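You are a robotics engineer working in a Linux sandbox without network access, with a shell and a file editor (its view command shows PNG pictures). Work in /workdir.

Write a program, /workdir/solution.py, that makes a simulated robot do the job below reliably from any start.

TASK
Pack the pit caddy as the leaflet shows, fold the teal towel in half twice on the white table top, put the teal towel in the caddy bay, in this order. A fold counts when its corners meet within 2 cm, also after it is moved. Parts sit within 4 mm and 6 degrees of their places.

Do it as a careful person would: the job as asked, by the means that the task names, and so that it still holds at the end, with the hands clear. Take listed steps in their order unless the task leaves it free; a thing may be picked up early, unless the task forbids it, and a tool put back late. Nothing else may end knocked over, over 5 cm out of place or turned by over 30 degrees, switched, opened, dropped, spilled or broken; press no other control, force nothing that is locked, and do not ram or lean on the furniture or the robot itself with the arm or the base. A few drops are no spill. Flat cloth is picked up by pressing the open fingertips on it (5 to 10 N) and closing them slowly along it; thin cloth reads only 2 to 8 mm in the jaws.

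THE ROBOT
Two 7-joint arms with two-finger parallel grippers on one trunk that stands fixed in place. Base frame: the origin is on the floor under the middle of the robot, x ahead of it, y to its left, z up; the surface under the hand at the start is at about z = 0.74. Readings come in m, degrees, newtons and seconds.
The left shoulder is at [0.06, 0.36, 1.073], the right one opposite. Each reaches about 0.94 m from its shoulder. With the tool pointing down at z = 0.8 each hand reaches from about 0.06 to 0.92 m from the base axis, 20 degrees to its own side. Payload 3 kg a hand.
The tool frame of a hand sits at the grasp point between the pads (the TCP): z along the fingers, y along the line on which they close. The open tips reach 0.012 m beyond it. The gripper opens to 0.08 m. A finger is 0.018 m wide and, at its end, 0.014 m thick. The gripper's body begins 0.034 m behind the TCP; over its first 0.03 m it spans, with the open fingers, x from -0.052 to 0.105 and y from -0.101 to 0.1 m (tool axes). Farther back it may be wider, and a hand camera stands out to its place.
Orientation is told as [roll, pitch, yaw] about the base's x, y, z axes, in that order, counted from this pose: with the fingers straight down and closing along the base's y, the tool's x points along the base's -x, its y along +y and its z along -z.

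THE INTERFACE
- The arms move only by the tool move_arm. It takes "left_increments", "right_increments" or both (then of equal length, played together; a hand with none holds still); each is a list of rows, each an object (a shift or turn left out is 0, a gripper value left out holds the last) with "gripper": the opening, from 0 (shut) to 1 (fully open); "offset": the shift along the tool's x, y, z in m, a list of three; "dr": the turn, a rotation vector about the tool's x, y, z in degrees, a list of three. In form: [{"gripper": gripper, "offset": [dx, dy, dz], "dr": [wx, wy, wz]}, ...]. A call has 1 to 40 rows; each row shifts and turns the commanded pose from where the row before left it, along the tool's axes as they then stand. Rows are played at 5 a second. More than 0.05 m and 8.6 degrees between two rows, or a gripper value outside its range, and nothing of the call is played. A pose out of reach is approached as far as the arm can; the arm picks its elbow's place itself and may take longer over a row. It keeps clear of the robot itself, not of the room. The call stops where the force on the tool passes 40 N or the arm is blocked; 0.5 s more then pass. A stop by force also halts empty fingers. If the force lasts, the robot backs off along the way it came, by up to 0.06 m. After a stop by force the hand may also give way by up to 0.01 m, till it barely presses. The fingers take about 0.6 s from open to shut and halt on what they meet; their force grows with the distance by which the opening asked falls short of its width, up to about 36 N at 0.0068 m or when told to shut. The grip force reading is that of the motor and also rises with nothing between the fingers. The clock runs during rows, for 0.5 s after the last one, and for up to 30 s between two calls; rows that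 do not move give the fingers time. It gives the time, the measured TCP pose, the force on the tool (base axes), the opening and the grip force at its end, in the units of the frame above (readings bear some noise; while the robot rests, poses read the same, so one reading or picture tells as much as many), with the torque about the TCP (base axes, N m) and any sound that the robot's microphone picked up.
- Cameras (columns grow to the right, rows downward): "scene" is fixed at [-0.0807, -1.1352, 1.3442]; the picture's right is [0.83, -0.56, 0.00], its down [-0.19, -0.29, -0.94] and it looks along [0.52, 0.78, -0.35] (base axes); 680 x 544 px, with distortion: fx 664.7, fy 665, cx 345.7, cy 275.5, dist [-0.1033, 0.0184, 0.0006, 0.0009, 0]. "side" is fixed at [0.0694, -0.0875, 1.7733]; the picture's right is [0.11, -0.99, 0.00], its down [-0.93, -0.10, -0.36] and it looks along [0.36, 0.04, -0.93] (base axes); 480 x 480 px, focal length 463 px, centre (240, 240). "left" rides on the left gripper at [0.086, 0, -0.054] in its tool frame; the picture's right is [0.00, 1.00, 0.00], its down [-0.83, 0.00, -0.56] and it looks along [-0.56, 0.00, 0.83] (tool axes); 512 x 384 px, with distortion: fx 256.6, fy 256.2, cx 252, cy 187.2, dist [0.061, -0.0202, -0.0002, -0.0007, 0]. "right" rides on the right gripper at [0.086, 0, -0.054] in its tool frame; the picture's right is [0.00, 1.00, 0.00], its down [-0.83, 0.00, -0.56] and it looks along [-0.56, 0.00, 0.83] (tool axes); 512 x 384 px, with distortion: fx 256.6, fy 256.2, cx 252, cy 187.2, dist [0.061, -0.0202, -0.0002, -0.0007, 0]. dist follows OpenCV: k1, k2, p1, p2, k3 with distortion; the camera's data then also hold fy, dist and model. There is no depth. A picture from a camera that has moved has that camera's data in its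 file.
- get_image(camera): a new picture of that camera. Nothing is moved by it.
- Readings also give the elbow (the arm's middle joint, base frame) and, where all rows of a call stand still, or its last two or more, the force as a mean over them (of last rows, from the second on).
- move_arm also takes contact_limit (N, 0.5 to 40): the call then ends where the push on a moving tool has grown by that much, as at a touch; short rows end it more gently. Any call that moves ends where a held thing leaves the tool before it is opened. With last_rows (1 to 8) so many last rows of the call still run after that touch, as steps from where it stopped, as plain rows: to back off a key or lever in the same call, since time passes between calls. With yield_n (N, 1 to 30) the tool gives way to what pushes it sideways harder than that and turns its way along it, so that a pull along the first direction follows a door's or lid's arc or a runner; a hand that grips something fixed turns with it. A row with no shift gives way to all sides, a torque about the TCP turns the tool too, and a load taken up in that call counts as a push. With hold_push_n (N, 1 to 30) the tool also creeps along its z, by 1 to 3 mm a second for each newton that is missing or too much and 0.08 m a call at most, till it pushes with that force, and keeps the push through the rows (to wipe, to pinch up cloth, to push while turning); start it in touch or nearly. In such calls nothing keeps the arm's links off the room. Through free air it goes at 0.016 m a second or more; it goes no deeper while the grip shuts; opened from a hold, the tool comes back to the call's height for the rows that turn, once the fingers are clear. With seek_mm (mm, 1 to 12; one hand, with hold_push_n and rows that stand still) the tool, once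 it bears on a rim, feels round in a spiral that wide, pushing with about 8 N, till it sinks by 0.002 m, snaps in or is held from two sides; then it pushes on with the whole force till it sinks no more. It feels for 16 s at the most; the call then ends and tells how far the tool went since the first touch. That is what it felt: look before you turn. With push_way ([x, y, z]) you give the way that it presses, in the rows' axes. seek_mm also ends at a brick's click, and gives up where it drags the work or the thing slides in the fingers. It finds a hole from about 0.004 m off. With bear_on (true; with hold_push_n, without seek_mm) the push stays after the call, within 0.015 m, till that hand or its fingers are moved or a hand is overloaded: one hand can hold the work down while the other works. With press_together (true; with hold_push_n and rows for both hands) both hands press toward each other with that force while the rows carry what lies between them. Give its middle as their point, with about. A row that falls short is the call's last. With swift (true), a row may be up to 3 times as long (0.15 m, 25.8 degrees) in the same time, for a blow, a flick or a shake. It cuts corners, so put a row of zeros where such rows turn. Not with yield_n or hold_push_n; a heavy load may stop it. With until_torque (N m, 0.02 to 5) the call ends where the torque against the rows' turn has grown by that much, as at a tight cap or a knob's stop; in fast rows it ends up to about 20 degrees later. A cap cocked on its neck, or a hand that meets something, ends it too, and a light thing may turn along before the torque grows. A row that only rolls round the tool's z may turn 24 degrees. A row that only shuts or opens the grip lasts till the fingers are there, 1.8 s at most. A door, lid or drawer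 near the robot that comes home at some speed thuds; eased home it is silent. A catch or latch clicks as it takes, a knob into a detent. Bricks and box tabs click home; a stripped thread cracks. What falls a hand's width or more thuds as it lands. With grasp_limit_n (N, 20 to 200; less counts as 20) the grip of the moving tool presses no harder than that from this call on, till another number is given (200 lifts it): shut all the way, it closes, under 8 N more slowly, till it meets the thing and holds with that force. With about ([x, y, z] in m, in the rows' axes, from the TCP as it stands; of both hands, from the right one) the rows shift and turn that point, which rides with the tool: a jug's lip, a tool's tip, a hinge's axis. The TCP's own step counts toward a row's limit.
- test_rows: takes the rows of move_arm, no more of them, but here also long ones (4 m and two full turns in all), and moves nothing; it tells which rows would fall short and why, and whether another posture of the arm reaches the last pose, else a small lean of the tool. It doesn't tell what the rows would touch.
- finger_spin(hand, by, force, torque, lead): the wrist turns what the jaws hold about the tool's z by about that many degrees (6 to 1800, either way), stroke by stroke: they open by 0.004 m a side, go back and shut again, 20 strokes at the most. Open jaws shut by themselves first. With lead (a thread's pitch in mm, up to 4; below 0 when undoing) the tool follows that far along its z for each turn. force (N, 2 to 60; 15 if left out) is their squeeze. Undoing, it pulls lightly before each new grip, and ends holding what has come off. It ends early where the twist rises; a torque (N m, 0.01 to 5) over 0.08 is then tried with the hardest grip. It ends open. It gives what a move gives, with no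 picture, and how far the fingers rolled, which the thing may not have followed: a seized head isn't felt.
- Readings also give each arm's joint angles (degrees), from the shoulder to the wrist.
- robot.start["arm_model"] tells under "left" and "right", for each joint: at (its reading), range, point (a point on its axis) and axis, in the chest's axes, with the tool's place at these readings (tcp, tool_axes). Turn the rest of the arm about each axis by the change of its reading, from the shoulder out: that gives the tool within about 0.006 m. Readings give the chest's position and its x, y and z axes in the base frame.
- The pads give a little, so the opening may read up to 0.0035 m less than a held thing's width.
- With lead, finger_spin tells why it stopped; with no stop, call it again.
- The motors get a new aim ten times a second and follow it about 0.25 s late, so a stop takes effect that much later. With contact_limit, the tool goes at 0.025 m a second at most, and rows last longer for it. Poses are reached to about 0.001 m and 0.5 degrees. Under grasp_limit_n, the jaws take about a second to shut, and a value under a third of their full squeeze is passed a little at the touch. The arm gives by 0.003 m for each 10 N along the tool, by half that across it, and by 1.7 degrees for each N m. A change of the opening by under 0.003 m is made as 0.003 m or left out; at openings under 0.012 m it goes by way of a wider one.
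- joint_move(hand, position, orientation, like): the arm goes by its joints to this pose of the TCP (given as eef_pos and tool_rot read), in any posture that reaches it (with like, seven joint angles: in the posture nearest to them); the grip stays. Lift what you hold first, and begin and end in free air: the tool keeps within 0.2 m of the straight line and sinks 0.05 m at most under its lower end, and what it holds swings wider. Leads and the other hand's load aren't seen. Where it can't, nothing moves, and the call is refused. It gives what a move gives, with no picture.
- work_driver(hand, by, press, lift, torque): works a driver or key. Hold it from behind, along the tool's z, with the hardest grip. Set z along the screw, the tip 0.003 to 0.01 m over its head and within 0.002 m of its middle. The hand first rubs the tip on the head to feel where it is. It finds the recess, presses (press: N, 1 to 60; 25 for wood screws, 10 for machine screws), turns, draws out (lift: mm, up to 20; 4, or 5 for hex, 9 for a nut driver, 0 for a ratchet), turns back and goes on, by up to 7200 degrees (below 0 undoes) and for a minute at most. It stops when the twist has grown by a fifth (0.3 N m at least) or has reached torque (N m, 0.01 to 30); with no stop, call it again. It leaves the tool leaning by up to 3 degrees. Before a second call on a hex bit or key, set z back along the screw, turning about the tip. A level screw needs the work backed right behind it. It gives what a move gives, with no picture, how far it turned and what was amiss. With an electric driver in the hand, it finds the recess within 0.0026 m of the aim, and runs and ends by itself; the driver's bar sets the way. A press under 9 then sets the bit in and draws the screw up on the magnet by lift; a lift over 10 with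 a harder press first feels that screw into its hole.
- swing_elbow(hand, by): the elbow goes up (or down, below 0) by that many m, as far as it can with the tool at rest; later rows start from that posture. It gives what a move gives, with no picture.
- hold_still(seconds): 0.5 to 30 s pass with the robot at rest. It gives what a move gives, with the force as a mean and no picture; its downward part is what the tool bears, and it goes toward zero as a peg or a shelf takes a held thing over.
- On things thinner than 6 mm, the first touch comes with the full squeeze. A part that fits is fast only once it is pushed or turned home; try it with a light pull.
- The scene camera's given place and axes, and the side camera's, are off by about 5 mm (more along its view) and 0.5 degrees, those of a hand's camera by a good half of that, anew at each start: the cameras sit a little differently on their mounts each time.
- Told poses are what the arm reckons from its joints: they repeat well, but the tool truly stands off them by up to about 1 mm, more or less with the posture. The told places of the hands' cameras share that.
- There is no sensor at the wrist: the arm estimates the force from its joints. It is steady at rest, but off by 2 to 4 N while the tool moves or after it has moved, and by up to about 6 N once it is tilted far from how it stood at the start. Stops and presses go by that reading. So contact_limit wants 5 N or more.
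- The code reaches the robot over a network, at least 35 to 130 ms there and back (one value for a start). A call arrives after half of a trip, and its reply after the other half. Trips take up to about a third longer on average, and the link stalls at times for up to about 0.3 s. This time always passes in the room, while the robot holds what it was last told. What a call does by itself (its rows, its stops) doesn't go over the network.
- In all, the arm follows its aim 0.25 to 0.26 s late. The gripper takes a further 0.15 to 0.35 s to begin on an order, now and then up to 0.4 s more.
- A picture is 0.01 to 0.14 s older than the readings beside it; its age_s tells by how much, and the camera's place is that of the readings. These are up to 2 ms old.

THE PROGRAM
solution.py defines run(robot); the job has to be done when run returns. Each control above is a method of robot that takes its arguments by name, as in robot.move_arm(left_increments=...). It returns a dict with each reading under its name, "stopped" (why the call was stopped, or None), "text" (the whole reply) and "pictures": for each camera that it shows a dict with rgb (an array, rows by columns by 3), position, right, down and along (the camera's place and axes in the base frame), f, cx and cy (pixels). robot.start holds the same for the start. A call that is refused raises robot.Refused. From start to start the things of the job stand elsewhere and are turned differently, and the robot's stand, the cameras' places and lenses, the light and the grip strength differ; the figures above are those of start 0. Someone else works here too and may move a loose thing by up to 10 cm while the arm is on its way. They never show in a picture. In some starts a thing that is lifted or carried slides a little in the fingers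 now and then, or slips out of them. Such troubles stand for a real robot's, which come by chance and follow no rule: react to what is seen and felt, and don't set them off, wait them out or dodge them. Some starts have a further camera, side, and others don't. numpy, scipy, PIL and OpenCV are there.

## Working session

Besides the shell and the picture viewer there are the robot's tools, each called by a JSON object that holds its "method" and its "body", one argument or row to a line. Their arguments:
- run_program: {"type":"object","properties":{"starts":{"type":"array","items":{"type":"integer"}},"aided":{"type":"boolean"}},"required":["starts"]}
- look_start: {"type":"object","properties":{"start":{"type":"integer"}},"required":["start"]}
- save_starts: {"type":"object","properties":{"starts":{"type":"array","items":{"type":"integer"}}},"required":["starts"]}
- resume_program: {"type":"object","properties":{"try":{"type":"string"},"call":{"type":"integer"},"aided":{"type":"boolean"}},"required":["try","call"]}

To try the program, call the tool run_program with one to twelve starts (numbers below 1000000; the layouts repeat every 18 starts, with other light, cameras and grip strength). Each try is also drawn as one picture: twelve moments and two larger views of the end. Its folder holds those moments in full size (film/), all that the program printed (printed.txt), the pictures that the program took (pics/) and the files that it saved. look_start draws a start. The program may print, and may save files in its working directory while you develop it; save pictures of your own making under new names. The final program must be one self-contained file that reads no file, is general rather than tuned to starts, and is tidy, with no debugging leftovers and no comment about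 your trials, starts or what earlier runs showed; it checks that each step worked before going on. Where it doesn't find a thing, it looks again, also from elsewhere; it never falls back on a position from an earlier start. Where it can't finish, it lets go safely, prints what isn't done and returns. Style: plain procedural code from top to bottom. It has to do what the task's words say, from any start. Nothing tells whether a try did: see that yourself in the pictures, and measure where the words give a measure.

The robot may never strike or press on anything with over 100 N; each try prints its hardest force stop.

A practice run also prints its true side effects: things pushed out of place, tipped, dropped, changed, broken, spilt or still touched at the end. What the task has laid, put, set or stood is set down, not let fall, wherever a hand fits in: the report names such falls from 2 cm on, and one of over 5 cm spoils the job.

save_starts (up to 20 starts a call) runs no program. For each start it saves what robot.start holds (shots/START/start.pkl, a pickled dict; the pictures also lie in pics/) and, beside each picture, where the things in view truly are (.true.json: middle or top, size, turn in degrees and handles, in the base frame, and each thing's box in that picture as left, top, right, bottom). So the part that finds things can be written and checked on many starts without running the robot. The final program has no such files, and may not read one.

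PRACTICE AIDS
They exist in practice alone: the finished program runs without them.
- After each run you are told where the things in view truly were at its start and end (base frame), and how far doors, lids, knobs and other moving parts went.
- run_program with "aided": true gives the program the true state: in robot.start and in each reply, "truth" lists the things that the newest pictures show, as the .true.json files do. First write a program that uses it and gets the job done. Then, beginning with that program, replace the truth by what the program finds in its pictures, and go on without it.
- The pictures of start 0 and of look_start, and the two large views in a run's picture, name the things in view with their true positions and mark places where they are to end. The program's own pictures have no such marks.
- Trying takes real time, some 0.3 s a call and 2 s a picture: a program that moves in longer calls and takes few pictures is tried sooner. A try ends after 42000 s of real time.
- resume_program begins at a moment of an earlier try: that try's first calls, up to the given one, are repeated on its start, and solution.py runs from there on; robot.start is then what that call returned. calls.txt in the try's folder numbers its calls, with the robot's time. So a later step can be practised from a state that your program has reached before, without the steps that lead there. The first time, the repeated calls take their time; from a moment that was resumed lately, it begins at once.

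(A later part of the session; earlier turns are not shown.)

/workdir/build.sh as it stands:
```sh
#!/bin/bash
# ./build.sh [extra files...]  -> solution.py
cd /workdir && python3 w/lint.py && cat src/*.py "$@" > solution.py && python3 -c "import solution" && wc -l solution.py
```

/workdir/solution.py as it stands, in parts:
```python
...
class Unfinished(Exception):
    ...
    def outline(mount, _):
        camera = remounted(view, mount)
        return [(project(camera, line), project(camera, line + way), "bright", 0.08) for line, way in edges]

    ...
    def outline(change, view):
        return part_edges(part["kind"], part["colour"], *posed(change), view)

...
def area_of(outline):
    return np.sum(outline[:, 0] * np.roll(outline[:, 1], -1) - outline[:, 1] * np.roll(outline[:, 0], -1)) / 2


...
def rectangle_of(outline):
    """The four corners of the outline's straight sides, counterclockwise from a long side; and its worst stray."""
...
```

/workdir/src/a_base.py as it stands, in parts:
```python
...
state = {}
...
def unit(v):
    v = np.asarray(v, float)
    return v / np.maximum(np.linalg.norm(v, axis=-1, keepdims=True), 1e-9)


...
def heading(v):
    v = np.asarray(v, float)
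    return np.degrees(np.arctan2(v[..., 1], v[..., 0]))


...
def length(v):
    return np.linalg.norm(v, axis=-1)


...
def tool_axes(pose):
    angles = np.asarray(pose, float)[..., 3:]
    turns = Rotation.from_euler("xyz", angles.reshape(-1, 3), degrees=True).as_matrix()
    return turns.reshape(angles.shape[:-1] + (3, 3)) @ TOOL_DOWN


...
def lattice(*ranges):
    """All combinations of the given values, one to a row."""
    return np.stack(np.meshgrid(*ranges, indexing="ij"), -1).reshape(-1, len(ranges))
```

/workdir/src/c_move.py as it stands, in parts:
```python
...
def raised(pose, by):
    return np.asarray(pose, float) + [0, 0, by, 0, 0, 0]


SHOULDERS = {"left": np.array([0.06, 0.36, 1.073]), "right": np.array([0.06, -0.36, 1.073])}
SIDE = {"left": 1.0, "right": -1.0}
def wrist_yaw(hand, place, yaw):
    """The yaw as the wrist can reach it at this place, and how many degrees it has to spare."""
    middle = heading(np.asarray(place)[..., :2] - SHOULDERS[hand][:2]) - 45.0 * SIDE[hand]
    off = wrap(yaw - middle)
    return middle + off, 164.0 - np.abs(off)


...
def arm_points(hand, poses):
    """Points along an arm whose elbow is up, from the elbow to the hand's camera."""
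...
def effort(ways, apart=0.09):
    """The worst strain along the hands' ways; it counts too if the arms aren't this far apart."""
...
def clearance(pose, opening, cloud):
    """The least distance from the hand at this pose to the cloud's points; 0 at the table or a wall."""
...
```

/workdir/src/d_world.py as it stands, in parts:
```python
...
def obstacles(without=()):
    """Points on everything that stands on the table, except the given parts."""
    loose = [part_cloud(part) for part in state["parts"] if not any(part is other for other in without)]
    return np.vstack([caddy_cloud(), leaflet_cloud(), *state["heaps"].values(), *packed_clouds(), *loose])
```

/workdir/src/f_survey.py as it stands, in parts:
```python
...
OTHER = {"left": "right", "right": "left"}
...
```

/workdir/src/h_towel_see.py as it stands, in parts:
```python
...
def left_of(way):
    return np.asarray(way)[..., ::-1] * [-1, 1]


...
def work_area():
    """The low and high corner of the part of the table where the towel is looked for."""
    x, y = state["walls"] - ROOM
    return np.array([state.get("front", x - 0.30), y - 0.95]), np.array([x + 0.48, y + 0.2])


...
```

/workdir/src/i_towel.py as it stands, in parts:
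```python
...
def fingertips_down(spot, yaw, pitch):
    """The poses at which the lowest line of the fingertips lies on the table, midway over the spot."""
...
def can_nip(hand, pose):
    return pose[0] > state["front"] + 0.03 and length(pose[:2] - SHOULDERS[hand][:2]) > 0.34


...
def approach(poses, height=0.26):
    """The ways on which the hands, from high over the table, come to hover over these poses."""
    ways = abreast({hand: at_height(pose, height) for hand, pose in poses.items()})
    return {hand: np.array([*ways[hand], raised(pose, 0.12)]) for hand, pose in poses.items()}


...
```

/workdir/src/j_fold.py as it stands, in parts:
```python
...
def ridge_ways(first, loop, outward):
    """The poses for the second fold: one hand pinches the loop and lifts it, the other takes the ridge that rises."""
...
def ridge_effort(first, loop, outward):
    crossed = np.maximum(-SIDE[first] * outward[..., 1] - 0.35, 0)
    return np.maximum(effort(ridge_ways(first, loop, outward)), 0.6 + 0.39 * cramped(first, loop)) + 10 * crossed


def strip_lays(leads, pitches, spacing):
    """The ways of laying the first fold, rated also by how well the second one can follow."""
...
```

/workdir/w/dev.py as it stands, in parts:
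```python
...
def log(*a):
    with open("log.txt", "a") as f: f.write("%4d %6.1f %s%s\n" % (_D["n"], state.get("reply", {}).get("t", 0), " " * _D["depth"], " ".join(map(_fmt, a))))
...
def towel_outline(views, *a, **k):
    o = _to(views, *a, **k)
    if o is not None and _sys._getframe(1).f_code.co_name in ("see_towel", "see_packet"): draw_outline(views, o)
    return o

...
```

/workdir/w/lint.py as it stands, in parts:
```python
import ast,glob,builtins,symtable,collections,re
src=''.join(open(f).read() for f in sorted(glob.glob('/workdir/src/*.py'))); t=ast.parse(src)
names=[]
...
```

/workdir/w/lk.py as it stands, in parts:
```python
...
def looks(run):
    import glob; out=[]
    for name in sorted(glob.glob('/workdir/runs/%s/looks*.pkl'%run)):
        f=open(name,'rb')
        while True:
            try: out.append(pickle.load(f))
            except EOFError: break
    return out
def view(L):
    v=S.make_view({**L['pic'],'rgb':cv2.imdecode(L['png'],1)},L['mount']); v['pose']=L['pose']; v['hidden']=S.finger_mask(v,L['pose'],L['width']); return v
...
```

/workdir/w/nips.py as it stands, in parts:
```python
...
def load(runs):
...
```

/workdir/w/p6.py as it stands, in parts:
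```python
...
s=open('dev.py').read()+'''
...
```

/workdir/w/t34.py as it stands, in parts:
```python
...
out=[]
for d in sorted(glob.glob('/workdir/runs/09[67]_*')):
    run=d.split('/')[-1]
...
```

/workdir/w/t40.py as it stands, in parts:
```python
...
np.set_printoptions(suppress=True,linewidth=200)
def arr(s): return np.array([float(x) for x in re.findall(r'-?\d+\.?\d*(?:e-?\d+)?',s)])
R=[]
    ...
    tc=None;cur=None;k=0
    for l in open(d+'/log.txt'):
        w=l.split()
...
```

```bash
cd /workdir/w; python3 p7.py; cat t33.py | head -30; cat lk.py | head -30; cat > t41.py <<'EOF'
import glob,re,pickle,sys
exec(''.join(open(f).read() for f in sorted(glob.glob('/workdir/src/*.py'))))
np.set_printoptions(suppress=True,linewidth=200,precision=2)
def arr(s): return np.array([float(x) for x in re.findall(r'-?\d+\.?\d*(?:e-?\d+)?',s)])
for d in sorted(glob.glob('/workdir/runs/09[67]_*')):
    L=open(d+'/log.txt').readlines()
    for i,l in enumerate(L):
        if '> take_ridge' in l:
            first=l.split()[4]; v=arr(l.split(first)[1]); w=ridge_ways(first,v[:2],v[2:4]); h=OTHER[first]; p=w[h][2]
            f=tool_axes(p)[:,2]; wr=p[:3]-.207*f-SHOULDERS[h]; st=length(wr); bend=10+100*st-np.degrees(np.arcsin(f[:2]@unit(wr[:2])))
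            a=arm_points(h,p); fore=unit(a[4]-a[0])
            print(d[-11:],first,v[:2],'%4.0f'%heading(v[2:4]),'eff %.2f st %.2f bend %3.0f spare %3.0f ang %3.0f'%(ridge_effort(first,v[:2],v[2:4]),st,bend,wrist_yaw(h,p,p[5])[1],np.degrees(np.arccos(fore@f))),[x[x.index('(row'):][:50] for x in L[i:i+9] if 'TEXT' in x and '(row' in x], sum('short:' in x for x in L[i:i+30]))
EOF
python3 t41.py
```

```text
from lk import *
import time
class R:
    class Refused(Exception): pass
run='096_start45'
Ls=[L for L in looks(run) if L['by'] in('<listcomp>','see_towel')]
st=pickle.load(open('/workdir/runs/%s/state.pkl'%run,'rb'))
S.in_reach=lambda r,w:True; S.make_way=lambda r,h:None
for i in list(range(0,12,4))+[len(Ls)-2]:
    a,b=Ls[i],Ls[i+1]; S.state.update(st); S.state.update(b['state'])
    if S.state['way'] is None: S.state['way']=np.zeros(2)
    vs=[view(a),view(b)]; o=S.towel_outline(vs,*S.work_area()); t=time.time(); cs=S.corners_of(o,vs); p=S.plan_lift(R,o,cs)
    print(a['n'],[round(c['score'],2) for c in cs],{h:q.round(2) for h,q in p[1].items()},bool(p[0]),round(time.time()-t,1))
t=time.time(); print(len(S.flat_lays(list(S.HANDS),.24,0,.35,1.)),len(S.flat_lays(list(S.HANDS),.24,0,.35,.85)),time.time()-t)
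print(S.roomy('left',[.36,.1,1.1,0,-3,-90]),S.roomy('right',[.4,-.3,1.04,0,-15,90]))
import sys; sys.path.insert(0,'/workdir')
import pickle, numpy as np, cv2
import solution as S
S.log=lambda *a: None
def looks(run):
    import glob; out=[]
    for name in sorted(glob.glob('/workdir/runs/%s/looks*.pkl'%run)):
        f=open(name,'rb')
        while True:
            try: out.append(pickle.load(f))
            except EOFError: break
    return out
def view(L):
    v=S.make_view({**L['pic'],'rgb':cv2.imdecode(L['png'],1)},L['mount']); v['pose']=L['pose']; v['hidden']=S.finger_mask(v,L['pose'],L['width']); return v
def sheet(items,cols,out='/workdir/w/a.png',scale=1):
    ims=[]
    for t,im in items:
        im=cv2.resize(np.ascontiguousarray(im),None,fx=scale,fy=scale,interpolation=cv2.INTER_AREA); cv2.putText(im,t,(4,16),0,.5,(0,255,255),1); ims.append(im)
    while len(ims)%cols: ims.append(ims[0]*0)
    cv2.imwrite(out,np.vstack([np.hstack(ims[i:i+cols]) for i in range(0,len(ims),cols)]))
def bgr(L): return cv2.imdecode(L['png'],1)[:,:,::-1]Traceback (most recent call last):
  File "/workdir/w/t41.py", line 9, in <module>
    first=l.split()[4]; v=arr(l.split(first)[1]); w=ridge_ways(first,v[:2],v[2:4]); h=OTHER[first]; p=w[h][2]
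                                                    ~~~~~~~~~~^^^^^^^^^^^^^^^^^^^^
  File "<string>", line 2030, in ridge_ways
  File "<string>", line 1605, in fingertips_down
KeyError: 'table'
```

```bash
cd /workdir/w; sed -i 's/^np.set_printoptions/state["table"]=.74; np.set_printoptions/' t41.py; python3 t41.py; cd ..; ./build.sh w/dev.py | tail -1; cd w; cat > t42.py <<'EOF'
from lk import *
import time
class R:
    class Refused(Exception): pass
S.in_reach=lambda r,w:True; S.make_way=lambda r,h:None
for run,n,a,b in (('097_start50',698,[ 0.6575,-0.2196],[0.6777,0.1678]),('097_start52',858,[0.5051,0.1561],[0.5475,-0.2166]),('097_start57',961,[ 0.6372,-0.1634],[0.616,0.2204])):
    L=[L for L in looks(run) if L['n']==n][0]
    S.state.update(pickle.load(open('/workdir/runs/%s/state.pkl'%run,'rb'))); S.state.update(L['state'])
    first,second=np.array(a),np.array(b); inward=S.left_of(S.unit(second-first)); ends=dict(zip(S.HANDS,sorted((first,second),key=lambda e:-e[1]))); across=S.unit(ends['left']-ends['right'])
    print(run,S.state['caddy'],S.state['leaflet'])
    for pp in S.lattice(S.NIP_PITCHES,S.NIP_PITCHES):
        P=dict(zip(S.HANDS,pp)); poses={h:S.fingertips_down(sp,S.wrist_yaw(h,sp,S.heading(across)-90-90*S.SIDE[h])[0],P[h]) for h in S.HANDS for sp in [ends[h]+.135*inward-S.SIDE[h]*across*.012]}
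        print(pp,len(S.strip_lays([-1,1],P,.35)),[S.can_nip(*i) for i in poses.items()],[round(S.clearance(S.raised(p,.003),.045,S.obstacles()),3) for p in poses.values()],S.effort(S.approach(poses)))
EOF
python3 t42.py
```

```text
096_start38 left [ 0.57 -0.17]   60 eff 0.60 st 0.40 bend  33 spare 161 ang  34 [] 0
096_start39 right [0.43 0.04] -160 eff 0.80 st 0.65 bend 104 spare  80 ang  82 [] 0
096_start39 left [0.64 0.07]   10 eff 0.60 st 0.53 bend  33 spare  88 ang  23 ['(row 12: the arm would meet the other arm; short b'] 0
096_start40 left [ 0.57 -0.17]   60 eff 0.60 st 0.41 bend  35 spare 160 ang  34 [] 0
096_start40 left [ 0.58 -0.17]   61 eff 0.60 st 0.42 bend  35 spare 160 ang  34 [] 0
096_start41 left [ 0.58 -0.17]   60 eff 0.60 st 0.41 bend  34 spare 161 ang  34 [] 0
096_start42 left [ 0.58 -0.01]   -0 eff 0.60 st 0.46 bend  33 spare  78 ang  29 [] 0
096_start43 left [ 0.6  -0.02]   61 eff 0.73 st 0.45 bend  27 spare 153 ang  28 [] 0
096_start43 left [ 0.57 -0.1 ]   60 eff 0.62 st 0.41 bend  28 spare 159 ang  31 [] 0
096_start43 left [ 0.57 -0.1 ]   60 eff 0.60 st 0.41 bend  28 spare 159 ang  32 [] 0
096_start44 left [ 0.6  -0.03]    0 eff 0.60 st 0.46 bend  30 spare  81 ang  28 [] 0
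096_start45 left [ 0.55 -0.1 ]   60 eff 0.74 st 0.39 bend  26 spare 158 ang  33 [] 0
096_start45 right [ 0.43 -0.06] -170 eff 0.85 st 0.73 bend 111 spare  79 ang  92 [] 0
096_start46 right [ 0.48 -0.14] -149 eff 0.79 st 0.74 bend 102 spare 101 ang  83 [] 0
096_start46 right [ 0.68 -0.11]  -10 eff 0.60 st 0.59 bend  38 spare  88 ang  22 ['(row 10: the arm would meet the other arm; short b'] 0
096_start48 left [ 0.55 -0.2 ]   60 eff 0.62 st 0.39 bend  34 spare 158 ang  35 [] 0
096_start49 left [ 0.58 -0.14]   59 eff 0.60 st 0.41 bend  31 spare 163 ang  33 [] 0
097_start50 left [0.63 0.01]   -0 eff 0.60 st 0.51 bend  36 spare  80 ang  27 [] 0
097_start51 left [ 0.58 -0.12]   60 eff 0.60 st 0.41 bend  30 spare 162 ang  32 [] 0
097_start51 left [ 0.57 -0.12]   61 eff 0.60 st 0.41 bend  31 spare 163 ang  32 [] 0
097_start52 right [ 0.65 -0.06]   -0 eff 0.60 st 0.56 bend  41 spare  79 ang  27 [] 0
097_start53 left [ 0.57 -0.17]   60 eff 0.60 st 0.41 bend  35 spare 160 ang  34 ['(row 9: joint 6, 7 at its end (1 is at the shoulde'] 7
097_start53 left [ 0.58 -0.16]   60 eff 0.60 st 0.41 bend  34 spare 161 ang  34 [] 1
097_start54 left [ 0.57 -0.18]   60 eff 0.60 st 0.41 bend  34 spare 160 ang  34 [] 0
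097_start54 left [ 0.57 -0.17]   60 eff 0.60 st 0.41 bend  35 spare 160 ang  34 ['(row 9: joint 6, 7 at its end (1 is at the shoulde'] 7
097_start55 left [ 0.58 -0.17]   60 eff 0.60 st 0.41 bend  34 spare 160 ang  34 [] 4
097_start56 left [ 0.55 -0.18]   60 eff 0.60 st 0.39 bend  32 spare 161 ang  35 [] 1
097_start56 left [ 0.55 -0.17]   59 eff 0.61 st 0.39 bend  32 spare 162 ang  34 [] 1
097_start56 left [ 0.55 -0.17]   60 eff 0.60 st 0.39 bend  33 spare 160 ang  35 [] 1
097_start57 left [0.62 0.04]   -1 eff 0.60 st 0.53 bend  40 spare  77 ang  29 [] 0
097_start58 left [ 0.57 -0.17]   60 eff 0.60 st 0.41 bend  34 spare 160 ang  34 [] 0
097_start58 left [ 0.57 -0.17]   60 eff 0.60 st 0.41 bend  34 spare 160 ang  34 [] 0
097_start58 left [ 0.57 -0.17]   60 eff 0.60 st 0.41 bend  34 spare 160 ang  34 [] 1
097_start59 left [ 0.57 -0.17]   60 eff 0.60 st 0.41 bend  34 spare 160 ang  34 [] 0
097_start60 left [ 0.57 -0.01]   -0 eff 0.60 st 0.46 bend  33 spare  77 ang  30 [] 0
2430 solution.py
097_start50 [0.5103 0.4314 0.3148] [ 0.7505  0.386  -0.5   ]
[-15 -15] 367 [np.True_, np.True_] [0.028, 0.0] 0.0
[-15  12] 512 [np.True_, np.True_] [0.028, 0.0] 0.0
[ 12 -15] 377 [np.True_, np.True_] [0.03, 0.0] 0.0
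[12 12] 513 [np.True_, np.True_] [0.03, 0.0] 0.0
097_start52 [0.5089 0.3797 0.4766] [0.7312 0.3773 1.    ]
[-15 -15] 447 [np.True_, np.True_] [0.0, 0.03] 0.0
[-15  12] 629 [np.True_, np.True_] [0.0, 0.03] 0.004281288948307624
[ 12 -15] 442 [np.True_, np.True_] [0.008, 0.03] 0.0
[12 12] 609 [np.True_, np.True_] [0.008, 0.03] 0.008527729813297262
097_start57 [0.4579 0.4788 0.1803] [0.7096 0.402  5.    ]
[-15 -15] 565 [np.True_, np.True_] [0.03, 0.0] 0.0
[-15  12] 719 [np.True_, np.True_] [0.03, 0.001] 0.0
[ 12 -15] 594 [np.True_, np.True_] [0.03, 0.0] 0.0
[12 12] 747 [np.True_, np.True_] [0.03, 0.001] 0.0
```

```bash
cd /workdir/w; cat > t43.py <<'EOF'
from lk import *
import glob,os
out=[]
for d in sorted(glob.glob('/workdir/runs/09[67]_*')):
    run=os.path.basename(d); Ls=[L for L in looks(run) if L['by'] in('<listcomp>','see_towel')]
    st=pickle.load(open(d+'/state.pkl','rb'))
    for a,b in zip(Ls,Ls[1:]):
        if b['n']!=a['n']+1 or a['hand']!='left' or 'front' not in b['state']: continue
        S.state.update(st); S.state.update(b['state'])
        t=[t for t in (b['truth'] or []) if 'towel' in t['name']]
        vs=[view(a),view(b)]; o=S.towel_outline(vs,*S.work_area())
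        if o is not None and t: out.append(dict(run=run,n=b['n'],o=o,tc=np.array(t[0]['own_corners']),way=b['state']['way'],folds=b['state']['folds']))
pickle.dump(out,open('outl.pkl','wb')); print(len(out))
EOF
time python3 t43.py; grep -n "^def hop" -A28 ../src/*.py | cut -d- -f3- | head -70; grep -n "^def unwind" -A16 ../src/*.py | cut -d- -f3-
```

```text
608
../src/f_survey.py:16:def hop(robot, goals, **options):
    """Moves hands to their poses, straight up first where they are low."""
    ways = {}
    for hand, goal in goals.items():
        here = state["aim"][hand]
        ways[hand] = [np.r_[here[:2], max(here[2], min(goal[2], state["table"] + SAFE_HEIGHT)), here[3:]], goal]
    return move(robot, ways, **options)


def park(robot):
    """Takes both hands to where they wait, one at a time if the arms are in each other's way."""
    if hop(robot, {hand: rest_pose(hand) for hand in HANDS}, opening=0.08):
        for hand in HANDS * 2:
            go(robot, hand, state["aim"][hand] + [0, 0.08 * SIDE[hand], 0, 0, 0, 0], rest_pose(hand), step=0.02)


def unwind(robot):
    """Turns back a shoulder or a wrist that has wound itself up toward its stop."""
    for hand in HANDS:
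        joints, pose = state["reply"][hand + "_joint angles"], rest_pose(hand).tolist()
        if abs(joints[2]) > 90 or abs(joints[4]) > 110:
            park(robot)
            with suppress(robot.Refused):
                note(robot.joint_move(hand=hand, position=pose[:3], orientation=pose[3:], like=[0, 0, 0, 130, 0, 80, 0]),
                     exact=[hand])


def first_looks(robot):
    """Calibrates the hands' cameras and finds the caddy and the leaflet."""
../src/f_survey.py:32:def unwind(robot):
    """Turns back a shoulder or a wrist that has wound itself up toward its stop."""
    for hand in HANDS:
        joints, pose = state["reply"][hand + "_joint angles"], rest_pose(hand).tolist()
        if abs(joints[2]) > 90 or abs(joints[4]) > 110:
            park(robot)
            with suppress(robot.Refused):
                note(robot.joint_move(hand=hand, position=pose[:3], orientation=pose[3:], like=[0, 0, 0, 130, 0, 80, 0]),
                     exact=[hand])


def first_looks(robot):
    """Calibrates the hands' cameras and finds the caddy and the leaflet."""
    views = []
    for left_y, right_y in ((0.33, -0.20), (0.55, -0.05), (0.10, -0.45)):
        hop(robot, {hand: [0.52, y, state["table"] + 0.38, 0, 25, 0] for hand, y in zip(HANDS, (left_y, right_y))},
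            opening=0.08)
real	1m28.180s
user	2m42.703s
sys	0m10.392s
```

```bash
cd /workdir/w; cat > t44.py <<'EOF'
from lk import *
from solution import *
D=pickle.load(open('outl.pkl','rb'))
def tips_of(outline):
    corners, tips = rectangle_of(outline)[0], []
    for corner, *ends in zip(corners, np.roll(corners, 1, axis=0), np.roll(corners, -1, axis=0)):
        sides = unit(np.array(ends) - corner)
        spots = (outline - corner) @ np.linalg.inv(sides)
        offs = [np.median(spots[(np.abs(spots[:, 1 - k] - 0.045) < 0.02) & (spots[:, k] < 0.015), k].tolist() or 0) for k in (0, 1)]
        tips.append(corner + offs @ sides)
    tips = np.array(tips)
    return tips, length(outline[:, None] - tips).min(axis=0)
P=[];F=[]
for r in D:
    if area_of(r['o'])<.08: continue
    tips,sh=tips_of(r['o']); s=length(np.roll(tips,-1,0)-tips)*1000
    d=length(tips[:,None]-r['tc'][:,:2]); k=d.argmin(1); d=d.min(1)*1000; z=(r['tc'][k,2]-.74)*1000
    if min(s[1],s[3])>255 and min(s[0],s[2])>370:
        P+=list(zip(sh*1000,d,z)); F.append((sh.max(),r['run'][:3]+r['run'][-2:],r['n'],s.round(),(sh*1000).round(),d.round(),z.round(),round(rectangle_of(r['o'])[1]*1000)))
P=np.array(P); print(sum(area_of(r['o'])>.08 for r in D),len(F))
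for lo,hi in ((0,3),(3,4),(4,5),(5,6),(6,7),(7,8),(8,10),(10,14),(14,99)):
    q=P[(P[:,0]>=lo)&(P[:,0]<hi)]; print(lo,hi,len(q),'d',np.percentile(q[:,1],[20,50,80,100]).round(),'z',np.percentile(q[:,2],[20,50,80]).round())
for f in sorted(F,key=lambda f:f[0])[:22]: print(*f[1:])
EOF
python3 t44.py
```

```text
171 37
0 3 43 d [ 3.  5.  7. 16.] z [ 1.  5. 10.]
3 4 15 d [ 3.  4.  6. 11.] z [ 1.  1. 10.]
4 5 13 d [ 4.  5.  9. 17.] z [1. 2. 8.]
5 6 13 d [2. 4. 6. 9.] z [ 1.  1. 12.]
6 7 17 d [ 2.  4.  7. 13.] z [ 1.  1. 16.]
7 8 11 d [ 4.  7.  9. 13.] z [ 1.  1. 14.]
8 10 10 d [ 9. 10. 13. 26.] z [ 1.  9. 19.]
10 14 13 d [ 9. 12. 23. 45.] z [ 1.  7. 18.]
14 99 13 d [17. 22. 27. 39.] z [ 1. 17. 21.]
09645 430 [384. 267. 371. 269.] [5. 4. 1. 1.] [4. 6. 6. 8.] [1. 1. 6. 2.] 8
09755 1056 [389. 258. 380. 259.] [3. 4. 6. 3.] [4. 2. 1. 5.] [ 1. 10.  2. 18.] 11
09640 470 [383. 260. 385. 268.] [2. 6. 5. 5.] [ 6.  6.  9. 13.] [1. 1. 1. 1.] 7
09645 671 [386. 268. 379. 273.] [7. 1. 1. 1.] [7. 2. 9. 5.] [ 1. 11.  8.  5.] 6
09646 793 [383. 268. 377. 266.] [7. 4. 6. 5.] [ 8.  5.  3. 10.] [1. 7. 1. 3.] 7
09644 664 [380. 257. 388. 264.] [4. 7. 4. 5.] [4. 4. 5. 6.] [ 1.  1. 12.  3.] 7
09643 1002 [386. 270. 379. 264.] [1. 3. 7. 1.] [9. 3. 8. 7.] [1. 1. 1. 6.] 6
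09751 876 [390. 259. 382. 271.] [6. 7. 4. 6.] [ 6. 13.  6. 13.] [14. 19. 15. 21.] 14
09643 1054 [386. 270. 387. 265.] [0. 4. 7. 3.] [7. 5. 7. 6.] [1. 1. 1. 1.] 9
09641 461 [387. 269. 382. 270.] [5. 0. 3. 7.] [1. 5. 3. 3.] [1. 2. 1. 1.] 6
09760 764 [381. 259. 389. 267.] [5. 4. 7. 3.] [ 4. 11.  7.  7.] [1. 1. 1. 1.] 7
09760 1038 [381. 267. 371. 265.] [1. 3. 7. 7.] [3. 3. 9. 2.] [ 9. 13. 10. 19.] 14
09646 811 [382. 269. 380. 262.] [8. 4. 6. 3.] [ 9.  5.  3. 10.] [1. 8. 1. 1.] 8
09639 832 [386. 256. 384. 263.] [8. 6. 2. 5.] [10.  4. 11. 17.] [14.  1.  1. 15.] 6
09754 914 [389. 263. 382. 271.] [6. 1. 7. 8.] [ 3.  3.  2. 26.] [ 1. 16.  2. 24.] 7
09643 650 [385. 263. 387. 265.] [2. 2. 9. 6.] [ 7.  5.  9. 13.] [ 1.  2.  1. 17.] 13
09646 500 [373. 262. 386. 273.] [9. 3. 1. 4.] [9. 5. 8. 4.] [ 3. 16.  2.  1.] 9
09758 800 [377. 259. 383. 256.] [1. 9. 4. 2.] [ 6. 16.  4.  3.] [1. 1. 1. 7.] 21
09639 803 [379. 255. 384. 264.] [9. 6. 1. 3.] [11.  4.  6.  5.] [14.  1.  3. 15.] 6
09642 676 [384. 268. 393. 269.] [ 4. 10.  4.  7.] [ 2. 12.  4.  4.] [ 1. 20.  1.  1.] 6
09754 876 [384. 263. 390. 259.] [ 5.  2.  6. 10.] [ 0.  6.  5. 25.] [10. 15.  1. 30.] 17
09754 1211 [386. 262. 388. 262.] [ 3.  3. 11. 10.] [ 4.  3.  4. 45.] [ 7.  8.  5. 11.] 11
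```

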